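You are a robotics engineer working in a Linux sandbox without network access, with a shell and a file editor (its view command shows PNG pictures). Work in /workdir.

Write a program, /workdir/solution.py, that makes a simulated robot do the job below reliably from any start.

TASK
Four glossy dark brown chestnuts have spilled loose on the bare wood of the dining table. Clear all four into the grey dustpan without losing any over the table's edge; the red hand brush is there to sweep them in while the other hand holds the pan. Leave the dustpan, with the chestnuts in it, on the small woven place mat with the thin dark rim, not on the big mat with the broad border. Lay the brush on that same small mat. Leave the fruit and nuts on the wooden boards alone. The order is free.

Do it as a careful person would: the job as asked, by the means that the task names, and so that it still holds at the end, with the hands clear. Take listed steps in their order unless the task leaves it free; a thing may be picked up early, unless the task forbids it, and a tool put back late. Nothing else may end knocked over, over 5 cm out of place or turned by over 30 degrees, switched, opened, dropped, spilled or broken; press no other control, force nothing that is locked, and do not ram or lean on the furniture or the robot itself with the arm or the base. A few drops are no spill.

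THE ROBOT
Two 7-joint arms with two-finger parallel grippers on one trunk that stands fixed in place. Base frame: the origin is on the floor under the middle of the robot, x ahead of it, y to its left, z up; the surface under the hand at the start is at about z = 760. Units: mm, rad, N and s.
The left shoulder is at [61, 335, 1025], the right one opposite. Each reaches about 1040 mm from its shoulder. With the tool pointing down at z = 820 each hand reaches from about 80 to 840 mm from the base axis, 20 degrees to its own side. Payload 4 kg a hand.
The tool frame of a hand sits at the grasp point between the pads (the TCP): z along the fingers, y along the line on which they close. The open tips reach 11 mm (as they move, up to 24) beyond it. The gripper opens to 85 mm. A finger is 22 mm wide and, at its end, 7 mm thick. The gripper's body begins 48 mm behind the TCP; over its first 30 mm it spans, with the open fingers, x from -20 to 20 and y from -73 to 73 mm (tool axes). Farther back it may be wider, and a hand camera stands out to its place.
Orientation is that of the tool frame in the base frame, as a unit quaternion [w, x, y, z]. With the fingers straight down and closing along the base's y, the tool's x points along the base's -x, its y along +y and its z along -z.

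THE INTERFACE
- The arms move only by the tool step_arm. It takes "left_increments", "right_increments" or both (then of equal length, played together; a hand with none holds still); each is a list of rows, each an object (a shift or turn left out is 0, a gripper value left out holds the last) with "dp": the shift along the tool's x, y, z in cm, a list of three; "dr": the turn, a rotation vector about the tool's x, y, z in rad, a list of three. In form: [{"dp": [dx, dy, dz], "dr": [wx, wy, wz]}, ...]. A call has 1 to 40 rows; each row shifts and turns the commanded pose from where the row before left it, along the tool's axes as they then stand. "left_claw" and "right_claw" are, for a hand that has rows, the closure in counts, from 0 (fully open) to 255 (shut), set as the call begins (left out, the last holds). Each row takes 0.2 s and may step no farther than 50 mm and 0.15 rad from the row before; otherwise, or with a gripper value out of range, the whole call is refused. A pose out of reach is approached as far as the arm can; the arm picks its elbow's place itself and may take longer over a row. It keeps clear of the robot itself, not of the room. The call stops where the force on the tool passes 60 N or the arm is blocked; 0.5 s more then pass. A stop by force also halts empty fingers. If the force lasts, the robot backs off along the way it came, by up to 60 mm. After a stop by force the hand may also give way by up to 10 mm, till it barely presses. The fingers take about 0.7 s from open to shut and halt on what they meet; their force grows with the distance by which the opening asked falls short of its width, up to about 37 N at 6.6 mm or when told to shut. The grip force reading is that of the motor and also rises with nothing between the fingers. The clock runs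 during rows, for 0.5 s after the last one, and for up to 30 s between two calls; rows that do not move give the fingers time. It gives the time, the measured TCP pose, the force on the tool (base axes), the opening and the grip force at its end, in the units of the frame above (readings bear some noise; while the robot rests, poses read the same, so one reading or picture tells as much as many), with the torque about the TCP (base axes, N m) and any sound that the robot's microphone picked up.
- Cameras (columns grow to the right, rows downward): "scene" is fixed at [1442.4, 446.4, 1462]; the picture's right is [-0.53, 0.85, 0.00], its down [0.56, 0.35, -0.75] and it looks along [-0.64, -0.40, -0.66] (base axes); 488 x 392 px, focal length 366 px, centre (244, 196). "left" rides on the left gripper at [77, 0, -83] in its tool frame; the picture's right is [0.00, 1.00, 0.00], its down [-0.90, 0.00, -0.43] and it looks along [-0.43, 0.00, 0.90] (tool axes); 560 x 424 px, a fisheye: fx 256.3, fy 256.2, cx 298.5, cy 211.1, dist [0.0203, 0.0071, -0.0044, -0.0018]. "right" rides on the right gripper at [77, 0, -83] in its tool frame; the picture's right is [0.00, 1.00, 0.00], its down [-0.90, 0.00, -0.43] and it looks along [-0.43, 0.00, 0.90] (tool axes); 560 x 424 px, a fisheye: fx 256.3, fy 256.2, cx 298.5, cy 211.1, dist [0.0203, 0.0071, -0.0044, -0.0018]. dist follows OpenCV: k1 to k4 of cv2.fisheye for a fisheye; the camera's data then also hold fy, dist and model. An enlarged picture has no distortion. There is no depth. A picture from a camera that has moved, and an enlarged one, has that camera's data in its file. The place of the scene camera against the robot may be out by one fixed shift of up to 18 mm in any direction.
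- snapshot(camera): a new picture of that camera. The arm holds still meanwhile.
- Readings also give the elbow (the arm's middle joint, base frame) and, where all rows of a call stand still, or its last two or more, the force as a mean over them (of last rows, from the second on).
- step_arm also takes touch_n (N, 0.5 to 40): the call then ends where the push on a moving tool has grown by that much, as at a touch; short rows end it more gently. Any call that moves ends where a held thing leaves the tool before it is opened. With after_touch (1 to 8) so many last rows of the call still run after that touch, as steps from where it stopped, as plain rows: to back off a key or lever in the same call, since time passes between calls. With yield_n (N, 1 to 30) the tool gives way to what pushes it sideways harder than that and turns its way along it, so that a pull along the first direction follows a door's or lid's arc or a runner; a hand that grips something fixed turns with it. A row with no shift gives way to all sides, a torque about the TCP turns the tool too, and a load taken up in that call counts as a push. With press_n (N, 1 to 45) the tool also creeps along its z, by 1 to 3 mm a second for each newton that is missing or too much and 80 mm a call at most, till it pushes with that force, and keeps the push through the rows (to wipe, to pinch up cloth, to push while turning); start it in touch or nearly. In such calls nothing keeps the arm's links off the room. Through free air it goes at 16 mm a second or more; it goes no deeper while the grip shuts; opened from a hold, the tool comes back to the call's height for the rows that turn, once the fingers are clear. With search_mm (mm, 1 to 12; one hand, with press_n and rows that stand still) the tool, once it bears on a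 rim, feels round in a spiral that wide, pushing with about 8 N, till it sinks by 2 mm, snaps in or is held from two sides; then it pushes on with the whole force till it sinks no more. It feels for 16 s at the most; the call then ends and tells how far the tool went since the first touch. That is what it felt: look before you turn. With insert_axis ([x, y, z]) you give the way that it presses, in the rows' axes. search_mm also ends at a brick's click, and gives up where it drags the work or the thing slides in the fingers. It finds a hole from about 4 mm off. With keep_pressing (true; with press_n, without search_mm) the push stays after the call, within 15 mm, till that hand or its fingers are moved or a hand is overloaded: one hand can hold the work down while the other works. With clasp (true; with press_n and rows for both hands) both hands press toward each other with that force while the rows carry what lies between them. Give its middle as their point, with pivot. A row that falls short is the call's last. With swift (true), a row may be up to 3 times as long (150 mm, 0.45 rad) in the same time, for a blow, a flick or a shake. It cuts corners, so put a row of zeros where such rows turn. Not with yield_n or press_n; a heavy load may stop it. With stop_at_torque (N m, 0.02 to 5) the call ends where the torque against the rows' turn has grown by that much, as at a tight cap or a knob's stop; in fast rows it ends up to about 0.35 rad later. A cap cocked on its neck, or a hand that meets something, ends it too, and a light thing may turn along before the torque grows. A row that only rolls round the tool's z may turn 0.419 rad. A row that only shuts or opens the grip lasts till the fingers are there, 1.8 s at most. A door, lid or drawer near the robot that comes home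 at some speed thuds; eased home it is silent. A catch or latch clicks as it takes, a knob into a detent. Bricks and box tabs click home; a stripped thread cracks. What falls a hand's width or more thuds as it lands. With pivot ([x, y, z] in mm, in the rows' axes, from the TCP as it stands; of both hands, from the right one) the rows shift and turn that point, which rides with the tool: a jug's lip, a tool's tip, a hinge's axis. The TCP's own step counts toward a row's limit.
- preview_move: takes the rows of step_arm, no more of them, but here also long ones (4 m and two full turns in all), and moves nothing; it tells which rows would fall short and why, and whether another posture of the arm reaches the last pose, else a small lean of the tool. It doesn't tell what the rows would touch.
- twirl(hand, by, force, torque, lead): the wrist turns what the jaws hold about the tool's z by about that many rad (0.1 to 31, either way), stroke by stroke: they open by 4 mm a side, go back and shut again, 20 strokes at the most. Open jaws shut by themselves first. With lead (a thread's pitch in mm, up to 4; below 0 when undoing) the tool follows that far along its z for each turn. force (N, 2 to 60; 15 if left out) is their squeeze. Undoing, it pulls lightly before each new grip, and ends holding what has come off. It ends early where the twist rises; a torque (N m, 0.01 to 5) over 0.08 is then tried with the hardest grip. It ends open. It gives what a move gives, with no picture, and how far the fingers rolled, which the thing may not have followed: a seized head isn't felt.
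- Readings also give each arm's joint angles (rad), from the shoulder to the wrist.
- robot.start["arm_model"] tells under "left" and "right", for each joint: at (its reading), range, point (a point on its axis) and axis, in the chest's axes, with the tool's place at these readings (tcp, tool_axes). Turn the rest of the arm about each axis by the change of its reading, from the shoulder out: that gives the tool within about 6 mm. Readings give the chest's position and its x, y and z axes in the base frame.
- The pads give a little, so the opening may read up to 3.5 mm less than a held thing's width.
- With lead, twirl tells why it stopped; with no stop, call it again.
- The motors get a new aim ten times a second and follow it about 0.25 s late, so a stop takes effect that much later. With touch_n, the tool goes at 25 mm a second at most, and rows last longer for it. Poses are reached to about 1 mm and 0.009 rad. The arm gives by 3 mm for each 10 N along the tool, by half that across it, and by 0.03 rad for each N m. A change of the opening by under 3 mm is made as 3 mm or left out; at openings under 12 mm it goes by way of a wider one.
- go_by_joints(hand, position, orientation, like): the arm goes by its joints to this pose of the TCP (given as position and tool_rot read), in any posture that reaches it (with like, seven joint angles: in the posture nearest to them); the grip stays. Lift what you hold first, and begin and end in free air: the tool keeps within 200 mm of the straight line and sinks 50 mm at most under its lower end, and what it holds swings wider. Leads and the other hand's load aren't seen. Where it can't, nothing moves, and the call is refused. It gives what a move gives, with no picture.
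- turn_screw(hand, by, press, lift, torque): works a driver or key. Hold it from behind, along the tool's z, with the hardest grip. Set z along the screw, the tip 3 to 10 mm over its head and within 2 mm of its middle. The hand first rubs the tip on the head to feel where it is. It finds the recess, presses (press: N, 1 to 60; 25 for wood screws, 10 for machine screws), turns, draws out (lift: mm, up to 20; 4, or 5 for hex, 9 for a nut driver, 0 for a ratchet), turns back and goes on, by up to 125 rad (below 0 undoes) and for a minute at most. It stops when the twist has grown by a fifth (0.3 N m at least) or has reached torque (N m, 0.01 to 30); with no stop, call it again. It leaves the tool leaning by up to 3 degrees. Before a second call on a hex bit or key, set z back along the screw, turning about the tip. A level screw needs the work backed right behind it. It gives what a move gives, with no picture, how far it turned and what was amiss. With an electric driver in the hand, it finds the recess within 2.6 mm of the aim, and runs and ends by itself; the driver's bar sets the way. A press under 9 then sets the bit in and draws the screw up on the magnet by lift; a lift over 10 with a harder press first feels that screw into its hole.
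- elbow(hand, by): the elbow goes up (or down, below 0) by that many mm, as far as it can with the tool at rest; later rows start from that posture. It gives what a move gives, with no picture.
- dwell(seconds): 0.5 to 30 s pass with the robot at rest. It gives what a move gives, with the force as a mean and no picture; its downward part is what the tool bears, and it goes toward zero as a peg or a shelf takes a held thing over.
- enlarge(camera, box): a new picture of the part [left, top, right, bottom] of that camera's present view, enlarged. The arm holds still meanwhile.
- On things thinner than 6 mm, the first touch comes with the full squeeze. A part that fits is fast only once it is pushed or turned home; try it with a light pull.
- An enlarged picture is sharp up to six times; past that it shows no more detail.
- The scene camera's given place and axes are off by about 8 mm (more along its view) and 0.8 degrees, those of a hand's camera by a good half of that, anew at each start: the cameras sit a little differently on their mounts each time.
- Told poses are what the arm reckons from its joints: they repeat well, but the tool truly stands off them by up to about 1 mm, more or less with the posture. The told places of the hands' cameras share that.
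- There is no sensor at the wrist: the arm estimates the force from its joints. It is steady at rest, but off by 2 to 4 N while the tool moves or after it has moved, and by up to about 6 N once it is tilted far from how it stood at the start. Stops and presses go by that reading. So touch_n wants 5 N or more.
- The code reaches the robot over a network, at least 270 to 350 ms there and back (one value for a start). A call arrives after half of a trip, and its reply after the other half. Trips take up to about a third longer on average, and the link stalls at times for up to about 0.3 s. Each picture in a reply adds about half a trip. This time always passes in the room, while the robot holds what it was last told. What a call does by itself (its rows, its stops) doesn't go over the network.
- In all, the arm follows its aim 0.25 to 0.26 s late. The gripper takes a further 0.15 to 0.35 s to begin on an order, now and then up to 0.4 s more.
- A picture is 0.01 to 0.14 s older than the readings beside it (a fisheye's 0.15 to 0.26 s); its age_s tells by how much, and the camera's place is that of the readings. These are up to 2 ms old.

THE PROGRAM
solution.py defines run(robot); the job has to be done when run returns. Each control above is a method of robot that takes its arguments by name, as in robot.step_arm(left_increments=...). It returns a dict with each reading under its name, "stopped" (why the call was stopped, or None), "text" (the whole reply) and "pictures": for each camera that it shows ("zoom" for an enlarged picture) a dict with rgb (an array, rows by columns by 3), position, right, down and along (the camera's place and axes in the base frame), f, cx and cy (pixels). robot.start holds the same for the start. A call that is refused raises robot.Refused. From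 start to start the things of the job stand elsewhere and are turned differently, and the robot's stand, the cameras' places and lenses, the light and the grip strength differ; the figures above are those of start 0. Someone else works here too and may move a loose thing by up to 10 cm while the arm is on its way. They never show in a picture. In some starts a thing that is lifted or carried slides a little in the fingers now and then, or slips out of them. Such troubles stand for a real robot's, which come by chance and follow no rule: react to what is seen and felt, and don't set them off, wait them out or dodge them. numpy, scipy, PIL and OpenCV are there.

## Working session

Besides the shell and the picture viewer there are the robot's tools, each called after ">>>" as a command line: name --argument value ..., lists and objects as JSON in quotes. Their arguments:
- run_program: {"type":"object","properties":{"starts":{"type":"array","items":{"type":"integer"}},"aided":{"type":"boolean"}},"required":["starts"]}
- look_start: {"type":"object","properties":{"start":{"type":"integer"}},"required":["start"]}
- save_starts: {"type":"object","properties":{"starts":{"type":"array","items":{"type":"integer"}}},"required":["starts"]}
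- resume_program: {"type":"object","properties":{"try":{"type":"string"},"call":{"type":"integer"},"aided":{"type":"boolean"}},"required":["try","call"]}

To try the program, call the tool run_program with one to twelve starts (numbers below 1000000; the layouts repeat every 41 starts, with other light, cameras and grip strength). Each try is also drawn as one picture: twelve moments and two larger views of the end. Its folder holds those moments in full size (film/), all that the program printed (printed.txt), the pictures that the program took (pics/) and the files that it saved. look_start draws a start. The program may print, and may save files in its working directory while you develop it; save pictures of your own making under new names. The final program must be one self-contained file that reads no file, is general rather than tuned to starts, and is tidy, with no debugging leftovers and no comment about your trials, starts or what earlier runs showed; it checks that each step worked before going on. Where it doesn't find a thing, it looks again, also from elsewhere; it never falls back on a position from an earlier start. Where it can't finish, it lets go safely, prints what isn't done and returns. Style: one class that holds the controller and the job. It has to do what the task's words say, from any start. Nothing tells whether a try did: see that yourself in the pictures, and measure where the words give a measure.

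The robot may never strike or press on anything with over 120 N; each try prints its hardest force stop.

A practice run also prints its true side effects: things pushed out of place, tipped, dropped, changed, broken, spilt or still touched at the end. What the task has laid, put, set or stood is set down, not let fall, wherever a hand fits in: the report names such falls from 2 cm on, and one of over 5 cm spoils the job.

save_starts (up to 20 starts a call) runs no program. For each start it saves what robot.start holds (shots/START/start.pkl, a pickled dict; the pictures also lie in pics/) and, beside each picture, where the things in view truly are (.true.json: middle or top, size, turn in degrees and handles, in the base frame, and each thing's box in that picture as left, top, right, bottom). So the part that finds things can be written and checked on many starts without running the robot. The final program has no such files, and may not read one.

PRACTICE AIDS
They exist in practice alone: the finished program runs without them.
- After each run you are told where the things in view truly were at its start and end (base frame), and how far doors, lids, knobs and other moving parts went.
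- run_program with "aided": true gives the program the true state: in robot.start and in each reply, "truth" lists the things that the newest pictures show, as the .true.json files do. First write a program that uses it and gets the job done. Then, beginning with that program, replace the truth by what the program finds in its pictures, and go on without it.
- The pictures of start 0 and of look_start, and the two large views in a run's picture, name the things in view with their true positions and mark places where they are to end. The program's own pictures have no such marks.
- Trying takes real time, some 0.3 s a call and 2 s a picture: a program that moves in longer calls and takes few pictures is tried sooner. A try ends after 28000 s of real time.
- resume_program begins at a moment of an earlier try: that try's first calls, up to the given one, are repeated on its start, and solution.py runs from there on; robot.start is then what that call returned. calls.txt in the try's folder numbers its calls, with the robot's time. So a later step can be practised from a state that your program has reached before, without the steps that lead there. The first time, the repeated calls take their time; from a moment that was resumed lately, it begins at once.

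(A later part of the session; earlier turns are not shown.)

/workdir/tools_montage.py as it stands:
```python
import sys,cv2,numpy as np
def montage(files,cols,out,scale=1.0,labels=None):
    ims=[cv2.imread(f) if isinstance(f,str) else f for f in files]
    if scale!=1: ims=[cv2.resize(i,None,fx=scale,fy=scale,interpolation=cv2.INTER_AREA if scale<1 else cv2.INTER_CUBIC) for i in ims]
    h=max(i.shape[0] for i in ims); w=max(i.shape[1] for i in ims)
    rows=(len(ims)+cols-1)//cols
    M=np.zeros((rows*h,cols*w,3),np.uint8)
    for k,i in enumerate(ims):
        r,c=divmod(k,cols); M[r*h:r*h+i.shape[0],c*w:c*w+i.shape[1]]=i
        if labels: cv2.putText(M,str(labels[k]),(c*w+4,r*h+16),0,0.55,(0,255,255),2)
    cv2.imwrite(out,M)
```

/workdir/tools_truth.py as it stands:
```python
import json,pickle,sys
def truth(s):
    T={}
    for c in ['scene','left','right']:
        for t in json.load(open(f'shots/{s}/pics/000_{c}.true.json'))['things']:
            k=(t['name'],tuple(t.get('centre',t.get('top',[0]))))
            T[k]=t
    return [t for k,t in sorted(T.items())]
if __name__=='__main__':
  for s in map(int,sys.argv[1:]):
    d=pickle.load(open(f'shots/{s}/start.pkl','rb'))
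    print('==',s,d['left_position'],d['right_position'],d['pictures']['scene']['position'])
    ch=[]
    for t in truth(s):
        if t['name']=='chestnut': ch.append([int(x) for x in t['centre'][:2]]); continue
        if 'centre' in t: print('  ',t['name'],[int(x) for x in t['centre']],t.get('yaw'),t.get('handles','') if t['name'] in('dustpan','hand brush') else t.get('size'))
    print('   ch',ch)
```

```bash
cd /workdir; python3 tools_truth.py $(seq 20 41) 58 60 | grep -v "torch [gs]"
cat > tools_layout.py <<'E'
import numpy as np,cv2,sys
from tools_truth import truth
from tools_montage import montage
def draw(s):
    im=np.full((330,420,3),255,np.uint8)
    def P(p): return (int(150-p[1]/4.5+20),int(300-p[0]/4.5))
    for y in (335,-335): cv2.circle(im,P((61,y)),4,(0,0,0),-1); cv2.circle(im,P((61,y)),int(850/4.5),(200,200,200),1)
    for t in truth(s):
        if 'size' not in t or 'centre' not in t: continue
        c=np.array(t['centre'][:2]); a=np.radians(t['yaw']); u=np.array([np.cos(a),np.sin(a)]); v=np.array([-u[1],u[0]])
        L,W=t['size'][:2]
        if 'mat' in t['name']: pass
        col={'chestnut':(0,60,120),'dustpan':(90,90,90),'hand brush':(0,0,255)}.get(t['name'],(0,160,0))
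        if t['name']=='dustpan':
            pts=[c+u*171+v*122,c+u*171-v*122,c-u*45-v*110,c-u*45-v*12,c-u*171-v*12,c-u*171+v*12,c-u*45+v*12,c-u*45+v*110]
        else: pts=[c+u*L/2*i+v*W/2*j for i,j in((1,1),(1,-1),(-1,-1),(-1,1))]
        cv2.polylines(im,[np.array([P(p) for p in pts])],True,col,2)
        for h in t.get('handles',[]): cv2.circle(im,P(h),3,(255,0,0),-1)
    cv2.putText(im,str(s),(5,20),0,0.7,(0,0,0),2)
    return im
montage([draw(s) for s in range(21)],5,'tmp/l1.png')
montage([draw(s) for s in range(21,41)],5,'tmp/l2.png')
E
python3 tools_layout.py
```

```text
== 20 [518.1, 164.3, 1033.4] [486.3, -242.8, 1025.0] [1305.6  166.2 1724.4]
   bamboo place mat [810, 230, 762] 90.0 [370.0, 550.0, 3.0]
   dustpan [992, -216, 792] 85.0 [[983.0, -334.0, 809.0]]
   hand brush [590, -21, 799] 2.0 [[506.0, -24.0, 823.0]]
   ch [[571, -217], [581, -105], [651, -409], [722, -451]]
== 21 [450.2, 92.5, 1040.3] [455.9, -295.8, 1096.1] [ 947.7  846.2 1442.6]
   bamboo place mat [810, 230, 762] 90.0 [370.0, 550.0, 3.0]
   dustpan [881, -281, 792] -176.0 [[999.0, -271.0, 809.0]]
   hand brush [750, -47, 799] 5.0 [[665.0, -53.0, 823.0]]
   ch [[516, -83], [546, -370], [546, -289], [630, -292]]
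== 22 [425.5, 542.2, 1079.8] [375.9, 18.2, 1086.5] [1097.  1235.5 1454.1]
   bamboo place mat [410, 806, 762] 135.0 [370.0, 550.0, 3.0]
   dustpan [805, 699, 792] -144.0 [[900.0, 769.0, 809.0]]
   hand brush [420, 508, 799] 48.0 [[364.0, 445.0, 823.0]]
   ch [[431, 397], [544, 323], [710, 317], [764, 146]]
== 23 [526.1, 136.9, 1002.8] [556.0, -388.0, 1009.8] [1563.5  332.9 1448.4]
   bamboo place mat [860, 230, 762] 90.0 [370.0, 550.0, 3.0]
   cook's torch [888, -612, 832] 20.0 [68.0, 114.0, 144.0]
   dustpan [913, -331, 792] 91.0 [[916.0, -449.0, 809.0]]
   hand brush [821, -20, 799] -180.0 [[906.0, -20.0, 823.0]]
   ch [[615, -92], [641, -330], [681, -239], [716, -100]]
== 24 [543.8, -13.5, 1069.0] [297.4, -454.8, 1102.3] [1344.  -598.  1557.7]
   bamboo place mat [806, -339, 762] 45.0 [370.0, 550.0, 3.0]
   dustpan [683, -892, 792] 125.0 [[752.0, -989.0, 809.0]]
   hand brush [575, -452, 799] 131.0 [[632.0, -516.0, 823.0]]
   ch [[238, -571], [384, -578], [416, -382], [473, -476]]
== 25 [449.8, 94.9, 1052.4] [463.5, -284.7, 1033.6] [1037.5  748.7 1492.1]
   bamboo place mat [810, 230, 762] 90.0 [370.0, 550.0, 3.0]
   dustpan [946, -257, 792] -175.0 [[1064.0, -248.0, 809.0]]
   hand brush [771, -20, 799] -180.0 [[856.0, -20.0, 823.0]]
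   ch [[559, -218], [561, -360], [645, -426], [647, -188]]
== 26 [444.2, 118.2, 1036.8] [438.0, -322.1, 1073.5] [1261.5  594.4 1527.4]
   bamboo place mat [810, 230, 762] 90.0 [370.0, 550.0, 3.0]
   dustpan [828, -315, 792] 86.0 [[821.0, -433.0, 809.0]]
   hand brush [771, -20, 799] -180.0 [[856.0, -20.0, 823.0]]
   ch [[511, -321], [515, -103], [538, -222], [677, -530]]
== 27 [537.5, 78.4, 1024.4] [472.5, -373.0, 1037.7] [1554.7 -461.4 1510.6]
   bamboo place mat [860, 230, 762] 90.0 [370.0, 550.0, 3.0]
   dustpan [972, -238, 792] 168.0 [[1088.0, -262.0, 809.0]]
   hand brush [703, -12, 799] 165.0 [[785.0, -34.0, 823.0]]
   ch [[574, -239], [647, -243], [699, -553], [713, -253]]
== 28 [440.7, 129.9, 1060.2] [455.1, -297.7, 1039.2] [1331.4  -86.1 1755.2]
   bamboo place mat [810, 230, 762] 90.0 [370.0, 550.0, 3.0]
   dustpan [937, -228, 792] -166.0 [[1052.0, -199.0, 809.0]]
   hand brush [682, -149, 799] 90.0 [[681.0, -234.0, 823.0]]
   ch [[525, -66], [587, -228], [700, -418], [709, -503]]
== 29 [440.1, 133.0, 1078.0] [466.6, -278.6, 1040.9] [1373.1  967.8 1591.2]
   bamboo place mat [810, 230, 762] 90.0 [370.0, 550.0, 3.0]
   dustpan [938, -210, 792] 180.0 [[1057.0, -210.0, 809.0]]
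   hand brush [726, -28, 799] 2.0 [[642.0, -31.0, 823.0]]
   ch [[511, -299], [568, -333], [632, -215], [712, -444]]
== 30 [429.9, 161.8, 1106.1] [465.8, -280.6, 1079.3] [1445.1 -205.8 1674.8]
   bamboo place mat [810, 280, 762] 90.0 [370.0, 550.0, 3.0]
   dustpan [938, -160, 792] 180.0 [[1057.0, -160.0, 809.0]]
   hand brush [758, 18, 799] 4.0 [[674.0, 13.0, 823.0]]
   ch [[523, -498], [653, -89], [714, -211], [810, -322]]
== 31 [444.6, 116.8, 1070.8] [454.5, -297.3, 1093.1] [ 737.2 -573.5 1638.4]
   bamboo place mat [810, 230, 762] 90.0 [370.0, 550.0, 3.0]
   dustpan [1013, -195, 792] -178.0 [[1131.0, -191.0, 809.0]]
   hand brush [771, -20, 799] -180.0 [[856.0, -20.0, 823.0]]
   ch [[621, -120], [688, -100], [701, -253], [731, -190]]
== 32 [527.1, 132.3, 1032.9] [456.0, -294.6, 1070.9] [1203.1 -694.  1598.5]
   bamboo place mat [860, 230, 762] 90.0 [370.0, 550.0, 3.0]
   dustpan [884, -260, 792] 86.0 [[875.0, -378.0, 809.0]]
   hand brush [821, -20, 799] -180.0 [[906.0, -20.0, 823.0]]
   ch [[569, -176], [698, -422], [699, -309], [770, -480]]
== 33 [532.8, 106.9, 1015.2] [410.0, -208.5, 1109.4] [1364.8   19.7 1704.9]
   bamboo place mat [810, 230, 762] 90.0 [370.0, 550.0, 3.0]
   dustpan [906, -176, 792] -180.0 [[1024.0, -175.0, 809.0]]
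   hand brush [761, 10, 799] -178.0 [[845.0, 13.0, 823.0]]
   ch [[520, -230], [560, -33], [603, -278], [648, -405]]
== 34 [455.8, 59.1, 1017.1] [443.8, -313.6, 1058.1] [1133.4 -640.7 1613.2]
   bamboo place mat [810, 230, 762] 90.0 [370.0, 550.0, 3.0]
   dustpan [872, -245, 792] 12.0 [[757.0, -271.0, 809.0]]
   hand brush [780, -27, 799] -12.0 [[697.0, -9.0, 823.0]]
   ch [[528, -169], [578, -385], [631, -285], [696, -443]]
== 35 [428.4, 167.0, 1109.0] [470.8, -271.5, 1032.8] [1154.3 -763.6 1469.5]
   bamboo place mat [810, 280, 762] 90.0 [370.0, 550.0, 3.0]
   dustpan [975, -211, 792] -12.0 [[859.0, -186.0, 809.0]]
   hand brush [704, 5, 799] -179.0 [[788.0, 7.0, 823.0]]
   ch [[599, -324], [623, -144], [667, -58], [709, -439]]
== 36 [517.0, 167.2, 1030.8] [459.7, -290.2, 1031.5] [1422.4  511.1 1521.8]
   bamboo place mat [860, 280, 762] 90.0 [370.0, 550.0, 3.0]
   dustpan [934, -179, 792] -178.0 [[1052.0, -175.0, 809.0]]
   hand brush [702, 58, 799] 175.0 [[787.0, 51.0, 823.0]]
   ch [[583, -200], [594, -294], [649, -217], [837, -389]]
== 37 [442.0, 126.4, 1055.2] [471.3, -270.8, 1038.7] [ 868.4 -804.5 1467.8]
   bamboo place mat [810, 230, 762] 90.0 [370.0, 550.0, 3.0]
   dustpan [999, -222, 792] 164.0 [[1113.0, -254.0, 809.0]]
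   hand brush [792, 22, 799] -179.0 [[876.0, 23.0, 823.0]]
   ch [[552, -122], [570, -198], [715, -398], [720, -138]]
== 38 [440.4, 131.9, 1068.8] [431.3, -331.6, 1076.0] [1225.2  500.3 1634.3]
   bamboo place mat [810, 230, 762] 90.0 [370.0, 550.0, 3.0]
   dustpan [938, -210, 792] 180.0 [[1057.0, -210.0, 809.0]]
   hand brush [798, -21, 799] 177.0 [[882.0, -25.0, 823.0]]
   ch [[512, -418], [516, -170], [616, -129], [648, -471]]
== 39 [449.4, 97.0, 1103.6] [492.6, -387.6, 1054.3] [ 956.4  617.1 1679.6]
   bamboo place mat [810, 230, 762] 90.0 [370.0, 550.0, 3.0]
   dustpan [965, -234, 792] -174.0 [[1083.0, -223.0, 809.0]]
   hand brush [807, -46, 799] -176.0 [[891.0, -41.0, 823.0]]
   ch [[574, -316], [640, -360], [719, -235], [816, -480]]
== 40 [527.0, 132.5, 1008.8] [471.8, -268.7, 1041.9] [1405.5 -358.5 1678.5]
   bamboo place mat [810, 280, 762] 90.0 [370.0, 550.0, 3.0]
   dustpan [1045, -58, 792] -176.0 [[1163.0, -51.0, 809.0]]
   hand brush [603, -15, 799] -5.0 [[518.0, -8.0, 823.0]]
   ch [[527, -290], [642, -216], [659, -536], [760, -324]]
== 41 [453.6, 73.1, 1067.7] [528.4, -367.1, 1037.5] [ 795.5  711.8 1597.2]
   bamboo place mat [810, 230, 762] 90.0 [370.0, 550.0, 3.0]
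   cook's torch [838, -612, 832] 20.0 [68.0, 114.0, 144.0]
   dustpan [942, -245, 792] -169.0 [[1058.0, -221.0, 809.0]]
   hand brush [771, -20, 799] -180.0 [[856.0, -20.0, 823.0]]
   ch [[587, -32], [637, -153], [668, -453], [716, -425]]
== 58 [538.6, -72.1, 1053.9] [473.0, -585.0, 1049.2] [1220.9  -53.  1481. ]
   bamboo place mat [771, -374, 762] 45.0 [370.0, 550.0, 3.0]
   dustpan [629, -876, 792] 114.0 [[677.0, -984.0, 809.0]]
   hand brush [373, -470, 799] 57.0 [[327.0, -541.0, 823.0]]
   ch [[262, -636], [265, -457], [300, -827], [505, -605]]
== 60 [450.8, -86.0, 1103.9] [476.2, -582.6, 1032.8] [1130.2 -949.2 1631.3]
   bamboo place mat [877, -268, 762] 45.0 [370.0, 550.0, 3.0]
   cook's torch [302, -883, 832] -25.0 [68.0, 114.0, 144.0]
   dustpan [779, -798, 792] 120.0 [[839.0, -900.0, 809.0]]
   hand brush [541, -516, 799] -165.0 [[623.0, -494.0, 823.0]]
   ch [[263, -507], [348, -683], [439, -320], [516, -329]]
```

View /workdir/tmp/l1.png

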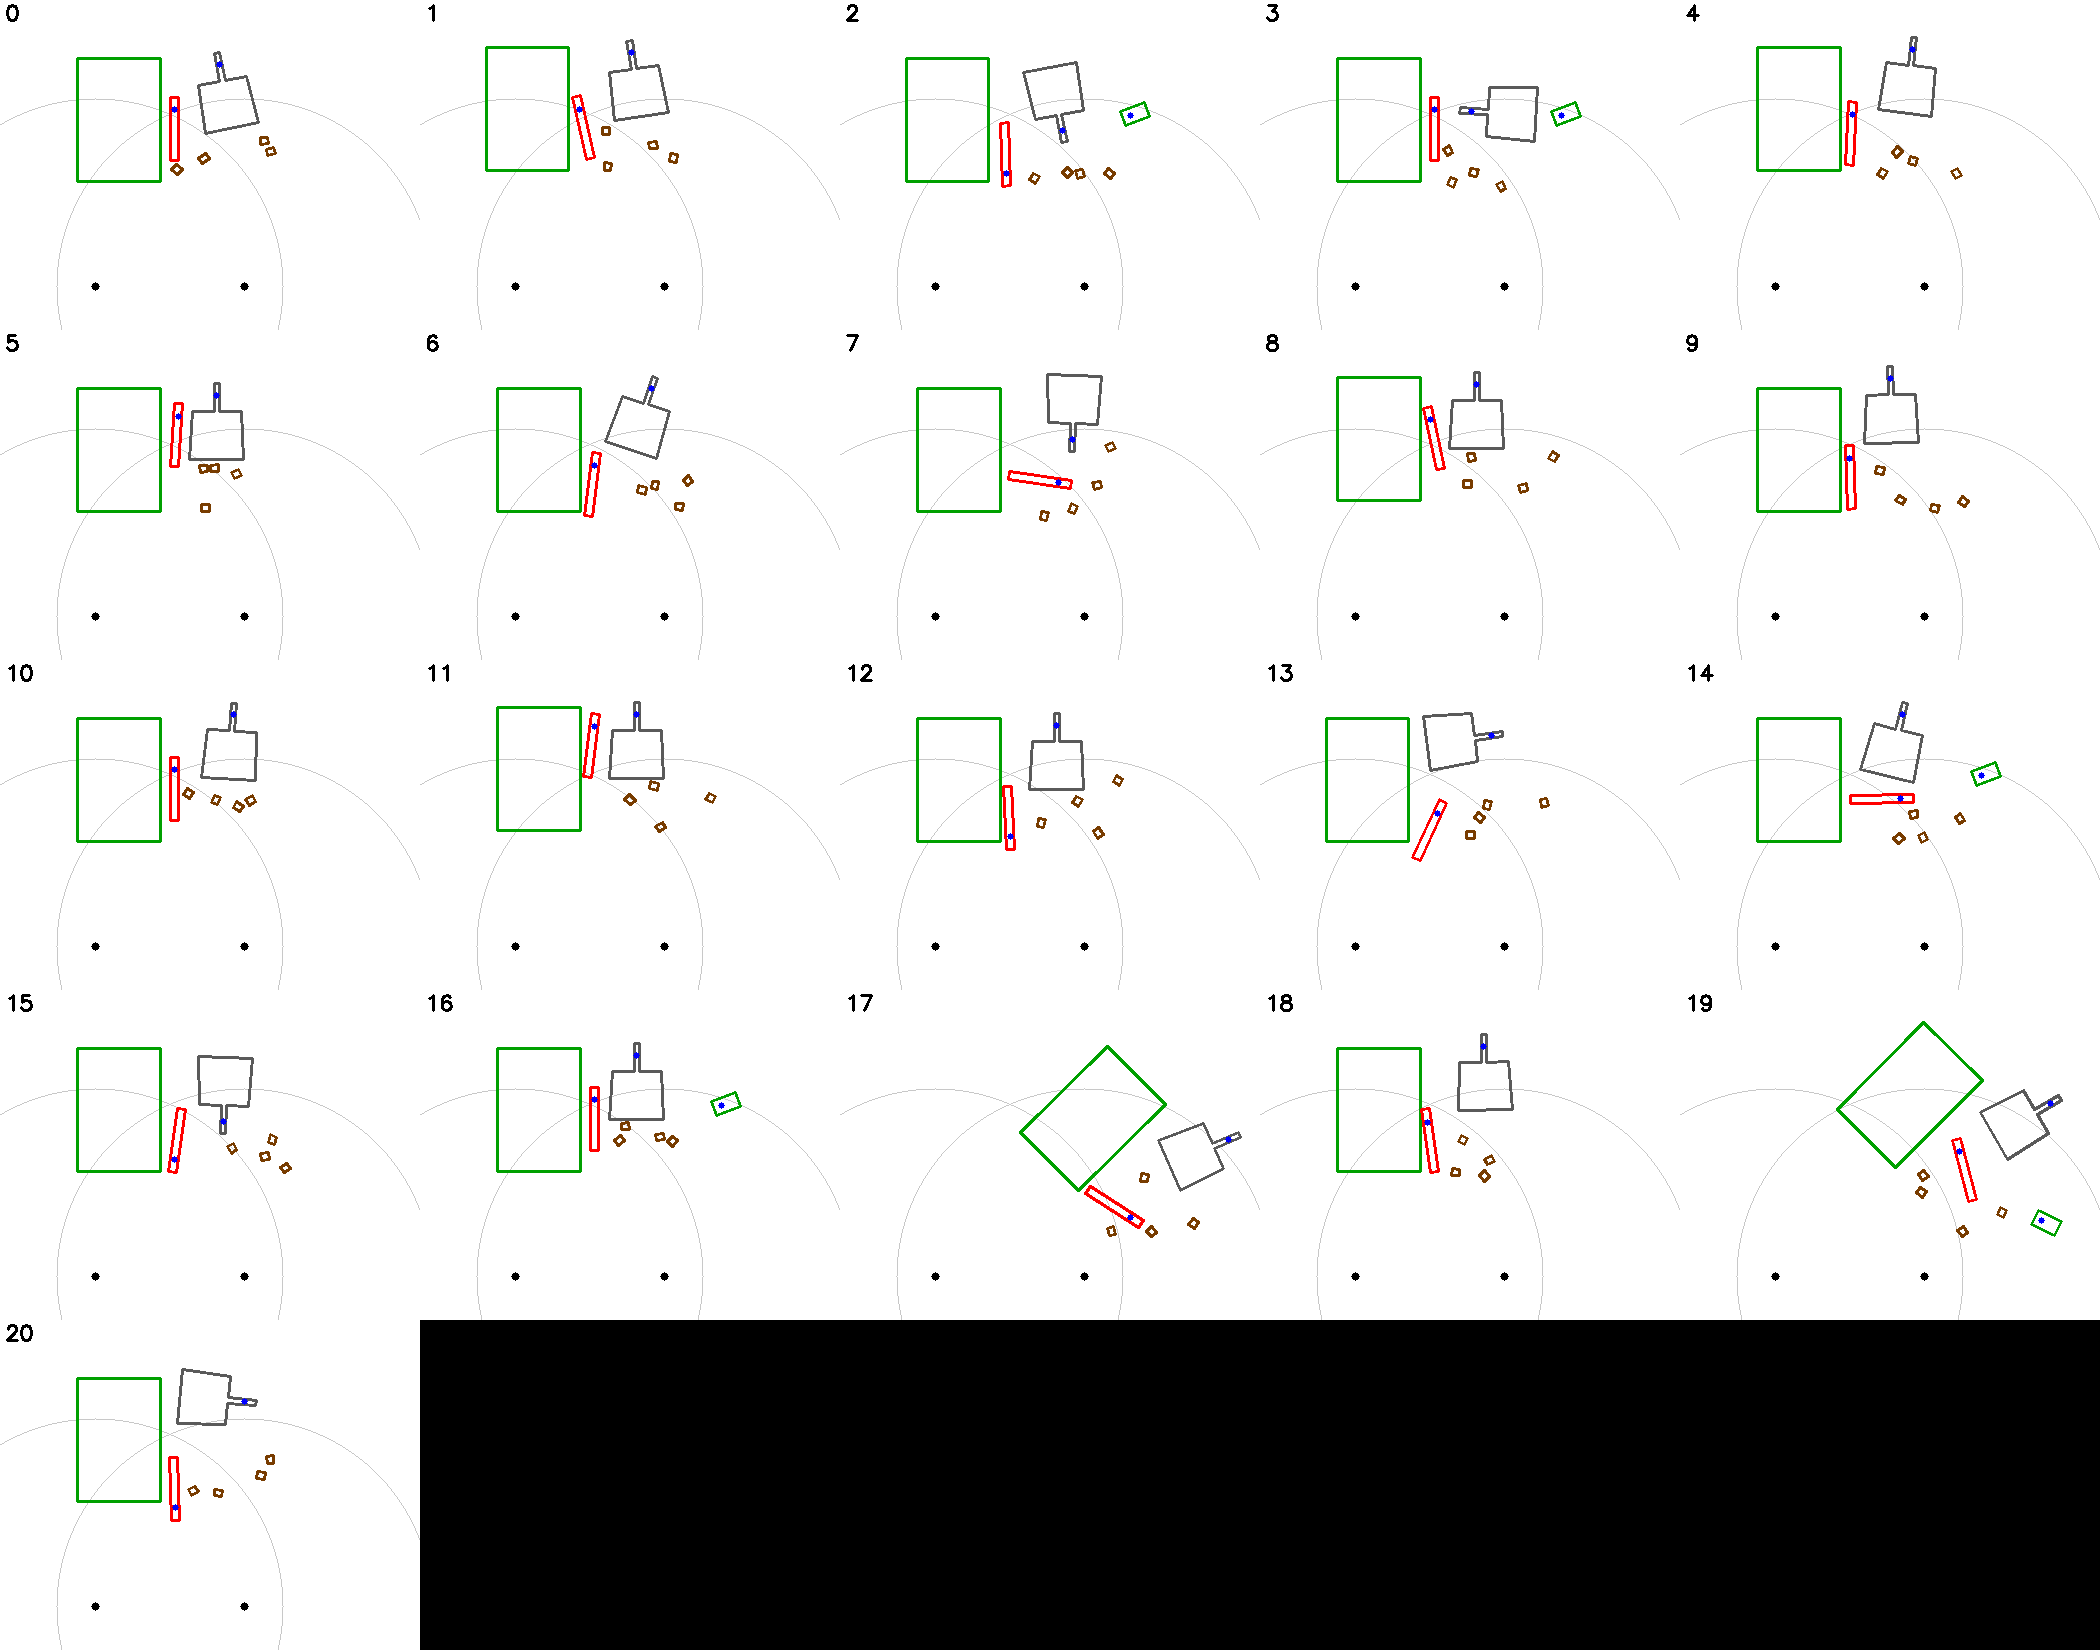

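View /workdir/tmp/l2.png

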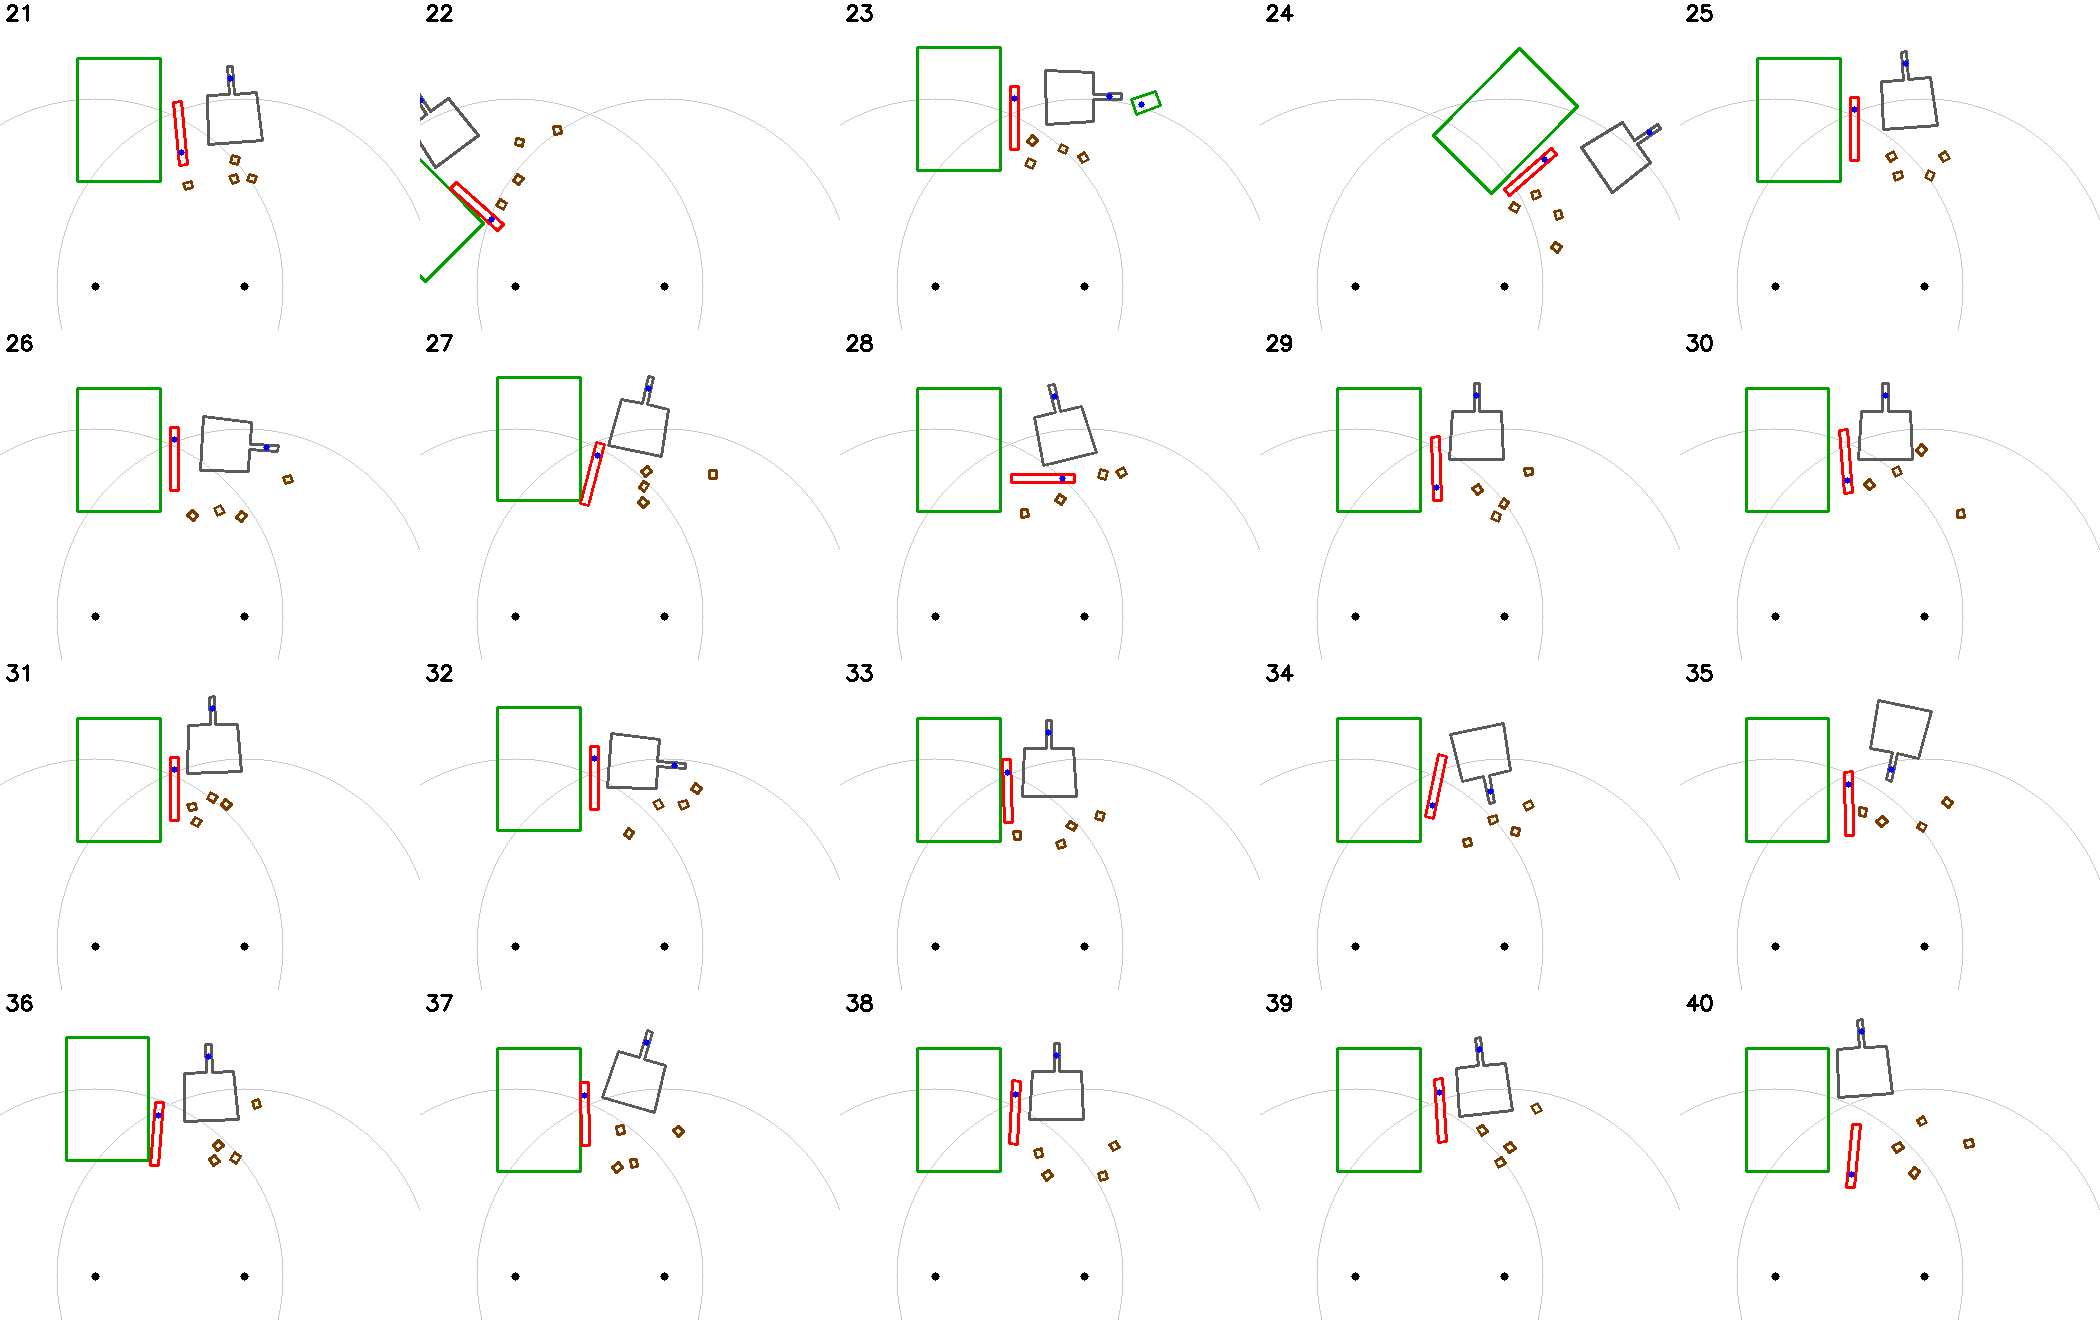

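```bash
cd /workdir; cat > devlib.py <<'E'
import numpy as np, cv2, pickle, json
from scipy.spatial.transform import Rotation as Rot
def q2m(q): return Rot.from_quat([q[1],q[2],q[3],q[0]]).as_matrix()
def m2q(R):
    x,y,z,w=Rot.from_matrix(R).as_quat(); return [float(w),float(x),float(y),float(z)]
def rz(a): return Rot.from_rotvec([0,0,a]).as_matrix()
def rv(v): return Rot.from_rotvec(v).as_matrix()
DOWN=np.diag([-1.,1,-1])
def tool(yaw,tilt=0,az=None):
    """yaw: direction of tool -x ; tilt: fingers lean toward azimuth az"""
    az=yaw if az is None else az
    return rv(np.array([np.sin(az),-np.cos(az),0])*tilt)@rz(yaw)@DOWN
class Dev:
    def __init__(s,robot):
        s.r=robot; s.last=robot.start; s.n=0
    def pose(s,h): return np.array(s.last[h+'_position'],float),q2m(s.last[h+'_tool_rot'])
    def rows(s,h,way,v=40,w=0.12):
        p,R=s.pose(h); out=[]
        for p1,R1 in way:
            p1=np.array(p1,float)
            d=Rot.from_matrix(R.T@R1).as_rotvec()
            n=max(1,int(np.ceil(max(np.linalg.norm(p1-p)/v,np.linalg.norm(d)/w))))
            st=(p1-p)/n
            for i in range(n):
                out.append({'dp':(R.T@st/10).tolist(),'dr':(d/n).tolist()}); R=R@rv(d/n)
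            p=p1
        return out
    def move(s,h,p,R=None,v=40,w=0.12,claw=None,**k):
        if R is None: R=s.pose(h)[1]
        return s.way(h,[(p,R)],v,w,claw,**k)
    def way(s,h,way,v=40,w=0.12,claw=None,**k):
        rows=s.rows(h,way,v,w)
        for i in range(0,len(rows),40):
            a={h+'_increments':rows[i:i+40]}
            if claw is not None: a[h+'_claw']=claw
            s.last=s.r.step_arm(**a,**k)
            if s.last['stopped']: print('STOPPED',s.last['stopped']); break
        p,R=s.pose(h)
        print(h,'at',p,'err',np.round(p-way[-1][0],1),'rot err',round(np.linalg.norm(Rot.from_matrix(R.T@way[-1][1]).as_rotvec()),3),'F',s.last[h+'_ft_force'],'T',s.last[h+'_wrist_torque'],'gap',s.last[h+'_finger_gap'],s.last[h+'_gripper_force'],'q',s.last[h+'_joint angles'],'t',s.last['time_s'])
        return s.last
    def grip(s,h,c,n=6):
        s.last=s.r.step_arm(**{h+'_increments':[{}]*n,h+'_claw':c})
        print(h,'grip',c,s.last[h+'_finger_gap'],s.last[h+'_gripper_force'],'F',s.last[h+'_ft_force'],'T',s.last[h+'_wrist_torque'],s.last['stopped'])
    def snap(s,c,box=None):
        r=s.r.snapshot(camera=c) if box is None else s.r.enlarge(camera=c,box=box)
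        pic=list(r['pictures'].values())[0]
        pickle.dump({k:v for k,v in r.items()},open(f'snap{s.n:02d}_{c}.pkl','wb')); s.n+=1
        return r
    def truth(s,r,names=('dustpan','hand brush','chestnut')):
        for t in r.get('truth',[]):
            if t['name'] in names and 'centre' in t: print('   T',t['name'],t['centre'],t.get('yaw'),t.get('tilt'),t.get('foot_top_z'))
E
cat > exp1.py <<'E'
def run(robot):
    d=Dev(robot)
    print(robot.start.keys()); print(dir(robot))
    r=d.move('right',[650,-230,1000],tool(0,0.3))
    print(r.keys()); print(r['text']); print(r['pictures'].keys())
    r=d.snap('right'); print(r.keys()); print(r['text'])
    r=d.snap('right',[180,120,420,300]); print(r['text']); print({k:v for k,v in r['pictures']['zoom'].items() if k!='rgb'},r['pictures']['zoom']['rgb'].shape)
    r=robot.preview_move(right_increments=[{'dp':[-10,0,0]},{'dp':[-20,0,0]},{'dp':[-20,0,0]}]); print(r)
    r=robot.preview_move(right_increments=[{'dp':[-1,0,0]}]); print(r)
    r=robot.preview_move(right_increments=[{'dr':[0,0,1.5]}]); print(r)
    r=robot.preview_move(right_increments=[{'dr':[0,0,-1.5]}]); print(r)
    d.move('right',[720,-230,900],tool(0,0.5)); d.snap('right')
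    d.move('right',[800,-330,930],tool(1.2,0.4,0)); d.snap('right')
    d.move('right',[750,-230,1000],tool(2.2,0.2,0)); d.snap('right')
    d.move('right',[750,-230,1000],tool(3.1,0.2,0)); d.snap('right')
    d.move('right',[850,-230,980],tool(3.1,0.55,0)); d.snap('right')
    d.move('right',[600,-230,1000],tool(3.1,0.0,0)); d.snap('right')
    d.move('right',[650,-130,900],tool(1.57,0.0,0)); d.snap('right')
    d.move('right',[650,-80,840],tool(1.57,0.5,1.57)); d.snap('right')
    d.move('right',[650,-130,950],tool(1.57,0.0,0))
    d.snap('scene',[150,90,330,220])
E
cat devlib.py exp1.py > solution.py
```

```text
(no output)
```

>>> run_program --starts '[2]' --aided true

```text
start 2: the program ran to its end; ended at 29 s after 25 calls; force stops 0; side effects: none; picture: runs/004_start2/film.png
truly, at the start (base frame, mm): chestnut middle [548.0, -110.0, 769.0], turned 146.0 degrees; dustpan top [915.0, -206.0, 765.0], turned 11.0 degrees; chestnut middle [568.0, -314.0, 770.0], turned 13.0 degrees; chestnut middle [574.0, -258.0, 769.0], turned -44.0 degrees; chestnut middle [571.0, -448.0, 769.0], turned -131.0 degrees; dustpan middle [878.0, -213.0, 792.0], turned 11.0 degrees; bamboo place mat middle [810.0, 280.0, 762.0], turned 90.0 degrees; hand brush middle [655.0, 19.0, 799.0], turned 2.0 degrees; torch spark button middle [827.0, -532.0, 908.0], slid to -0.0 (shut 0.0, open 4.0); torch gas valve middle [855.0, -531.0, 887.0], turned to 0.0 degrees (shut 0.0, open 90.0); cook's torch middle [838.0, -562.0, 832.0], turned 20.0 degrees
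truly, at the end (base frame, mm): chestnut middle [548.0, -110.0, 769.0], turned 146.0 degrees; dustpan top [915.0, -206.0, 765.0], turned 11.0 degrees; chestnut middle [568.0, -314.0, 770.0], turned 13.0 degrees; chestnut middle [574.0, -258.0, 769.0], turned -44.0 degrees; chestnut middle [571.0, -448.0, 769.0], turned -131.0 degrees; dustpan middle [878.0, -213.0, 792.0], turned 11.0 degrees; bamboo place mat middle [810.0, 280.0, 762.0], turned 90.0 degrees; hand brush middle [655.0, 19.0, 799.0], turned 2.0 degrees; torch spark button middle [827.0, -532.0, 908.0], slid to -0.0 (shut 0.0, open 4.0)
truly, parts that move: torch spark button slides from 0 (shut) to 4 (open) mm: -0 at the start, -0 to -0 on the way, -0 at the end; torch gas valve turns from 0 (shut) to 90 (open) degrees: 0 at the start, 0 to 0 on the way, 0 at the end
810.0, 280.0, 762.0], 'size': [370.0, 550.0, 3.0], 'yaw': 90.0, 'tilt': 0, 'foot_top_z': [760.0, 763.0]}, {'name': 'hand brush', 'centre': [655.0, 19.0, 799.0], 'size': [284.0, 36.0, 78.0], 'yaw': 2.0, 'tilt': 0, 'foot_top_z': [760.0, 838.0], 'handles': [[571.0, 16.0, 823.0]]}, {'name': 'torch spark button', 'centre': [827.0, -532.0, 908.0], 'handles': [[827.0, -532.0, 912.0]], 'moves': 'slides', 'axis': [0.0, 0.0, -1.0], 'now': -0.0, 'shut_open': [0.0, 4.0]}, {'name': 'torch gas valve', 'centre': [855.0, -531.0, 887.0], 'handles': [[861.0, -529.0, 887.0]], 'moves': 'turns', 'axis': [-0.94, -0.34, 0.0], 'pivot': [845.0, -535.0, 887.0], 'now': 0.0, 'shut_open': [0.0, 90.0]}, {'name': "cook's torch", 'centre': [838.0, -562.0, 832.0], 'size': [68.0, 114.0, 144.0], 'yaw': 20.0, 'tilt': 0, 'foot_top_z': [760.0, 904.0], 'handles': [[830.0, -540.0, 820.0]]}], 'pictures': {}}
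right at [ 719.7 -231.   900. ] err [-0.3 -1.   0. ] rot err 0.008 F [0.3, -0.2, -0.2] T [0.15, -0.01, -0.02] gap 85.3 0.1 q [0.632, 0.778, 0.777, 1.52, -0.81, 0.621, -2.71] t 5.5
right at [ 800.  -329.7  930.8] err [0.  0.3 0.8] rot err 0.007 F [0.9, -0.4, -2.7] T [0.2, -0.03, 0.12] gap 85.3 0.1 q [0.208, 0.878, 0.506, 1.014, -0.511, 0.946, -1.663] t 9.0
right at [ 749.8 -230.   999.1] err [-0.2  0.  -0.9] rot err 0.006 F [2.5, -0.9, 0.1] T [0.19, 0.34, -0.05] gap 85.3 0.0 q [0.269, 0.876, 0.356, 0.688, -0.26, 1.408, -0.991] t 12.1
right at [ 749.5 -230.2 1000. ] err [-0.5 -0.2  0. ] rot err 0.007 F [0.2, -0.7, 0.6] T [0.06, -0.03, 0.03] gap 85.3 0.1 q [0.218, 0.869, 0.195, 0.681, -0.127, 1.401, -0.133] t 15.1
right at [ 850.  -229.7  981.2] err [0.  0.3 1.2] rot err 0.006 F [0.3, -0.3, -0.4] T [0.27, 0.0, 0.0] gap 85.3 0.1 q [0.232, 0.881, 0.208, 0.846, -0.115, 0.874, -0.134] t 17.1
right at [ 599.7 -229.2 1000. ] err [-0.3  0.8  0. ] rot err 0.007 F [1.3, -0.1, -0.1] T [0.14, 0.19, 0.19] gap 85.3 0.1 q [0.297, 0.606, 0.211, 1.169, -0.117, 1.374, -0.141] t 19.9
right at [ 650.2 -129.8  899. ] err [ 0.2  0.2 -1. ] rot err 0.005 F [2.4, 0.9, 1.5] T [-0.09, 0.48, 0.08] gap 85.3 0.0 q [0.536, 0.899, 0.513, 0.995, -0.405, 1.339, -1.674] t 23.9
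right at [651.  -79.6 839.9] err [ 1.   0.4 -0.1] rot err 0.005 F [3.1, 1.0, 0.2] T [-0.14, 0.46, 0.06] gap 85.3 0.1 q [0.286, 0.925, 0.243, 1.222, -0.801, 1.089, -1.302] t 26.4
right at [ 649.1 -131.2  950.2] err [-0.9 -1.2  0.2] rot err 0.01 F [0.2, 0.2, 0.7] T [-0.01, 0.04, -0.15] gap 85.3 0.1 q [0.529, 0.848, 0.522, 0.925, -0.387, 1.44, -1.693] t 28.6
```

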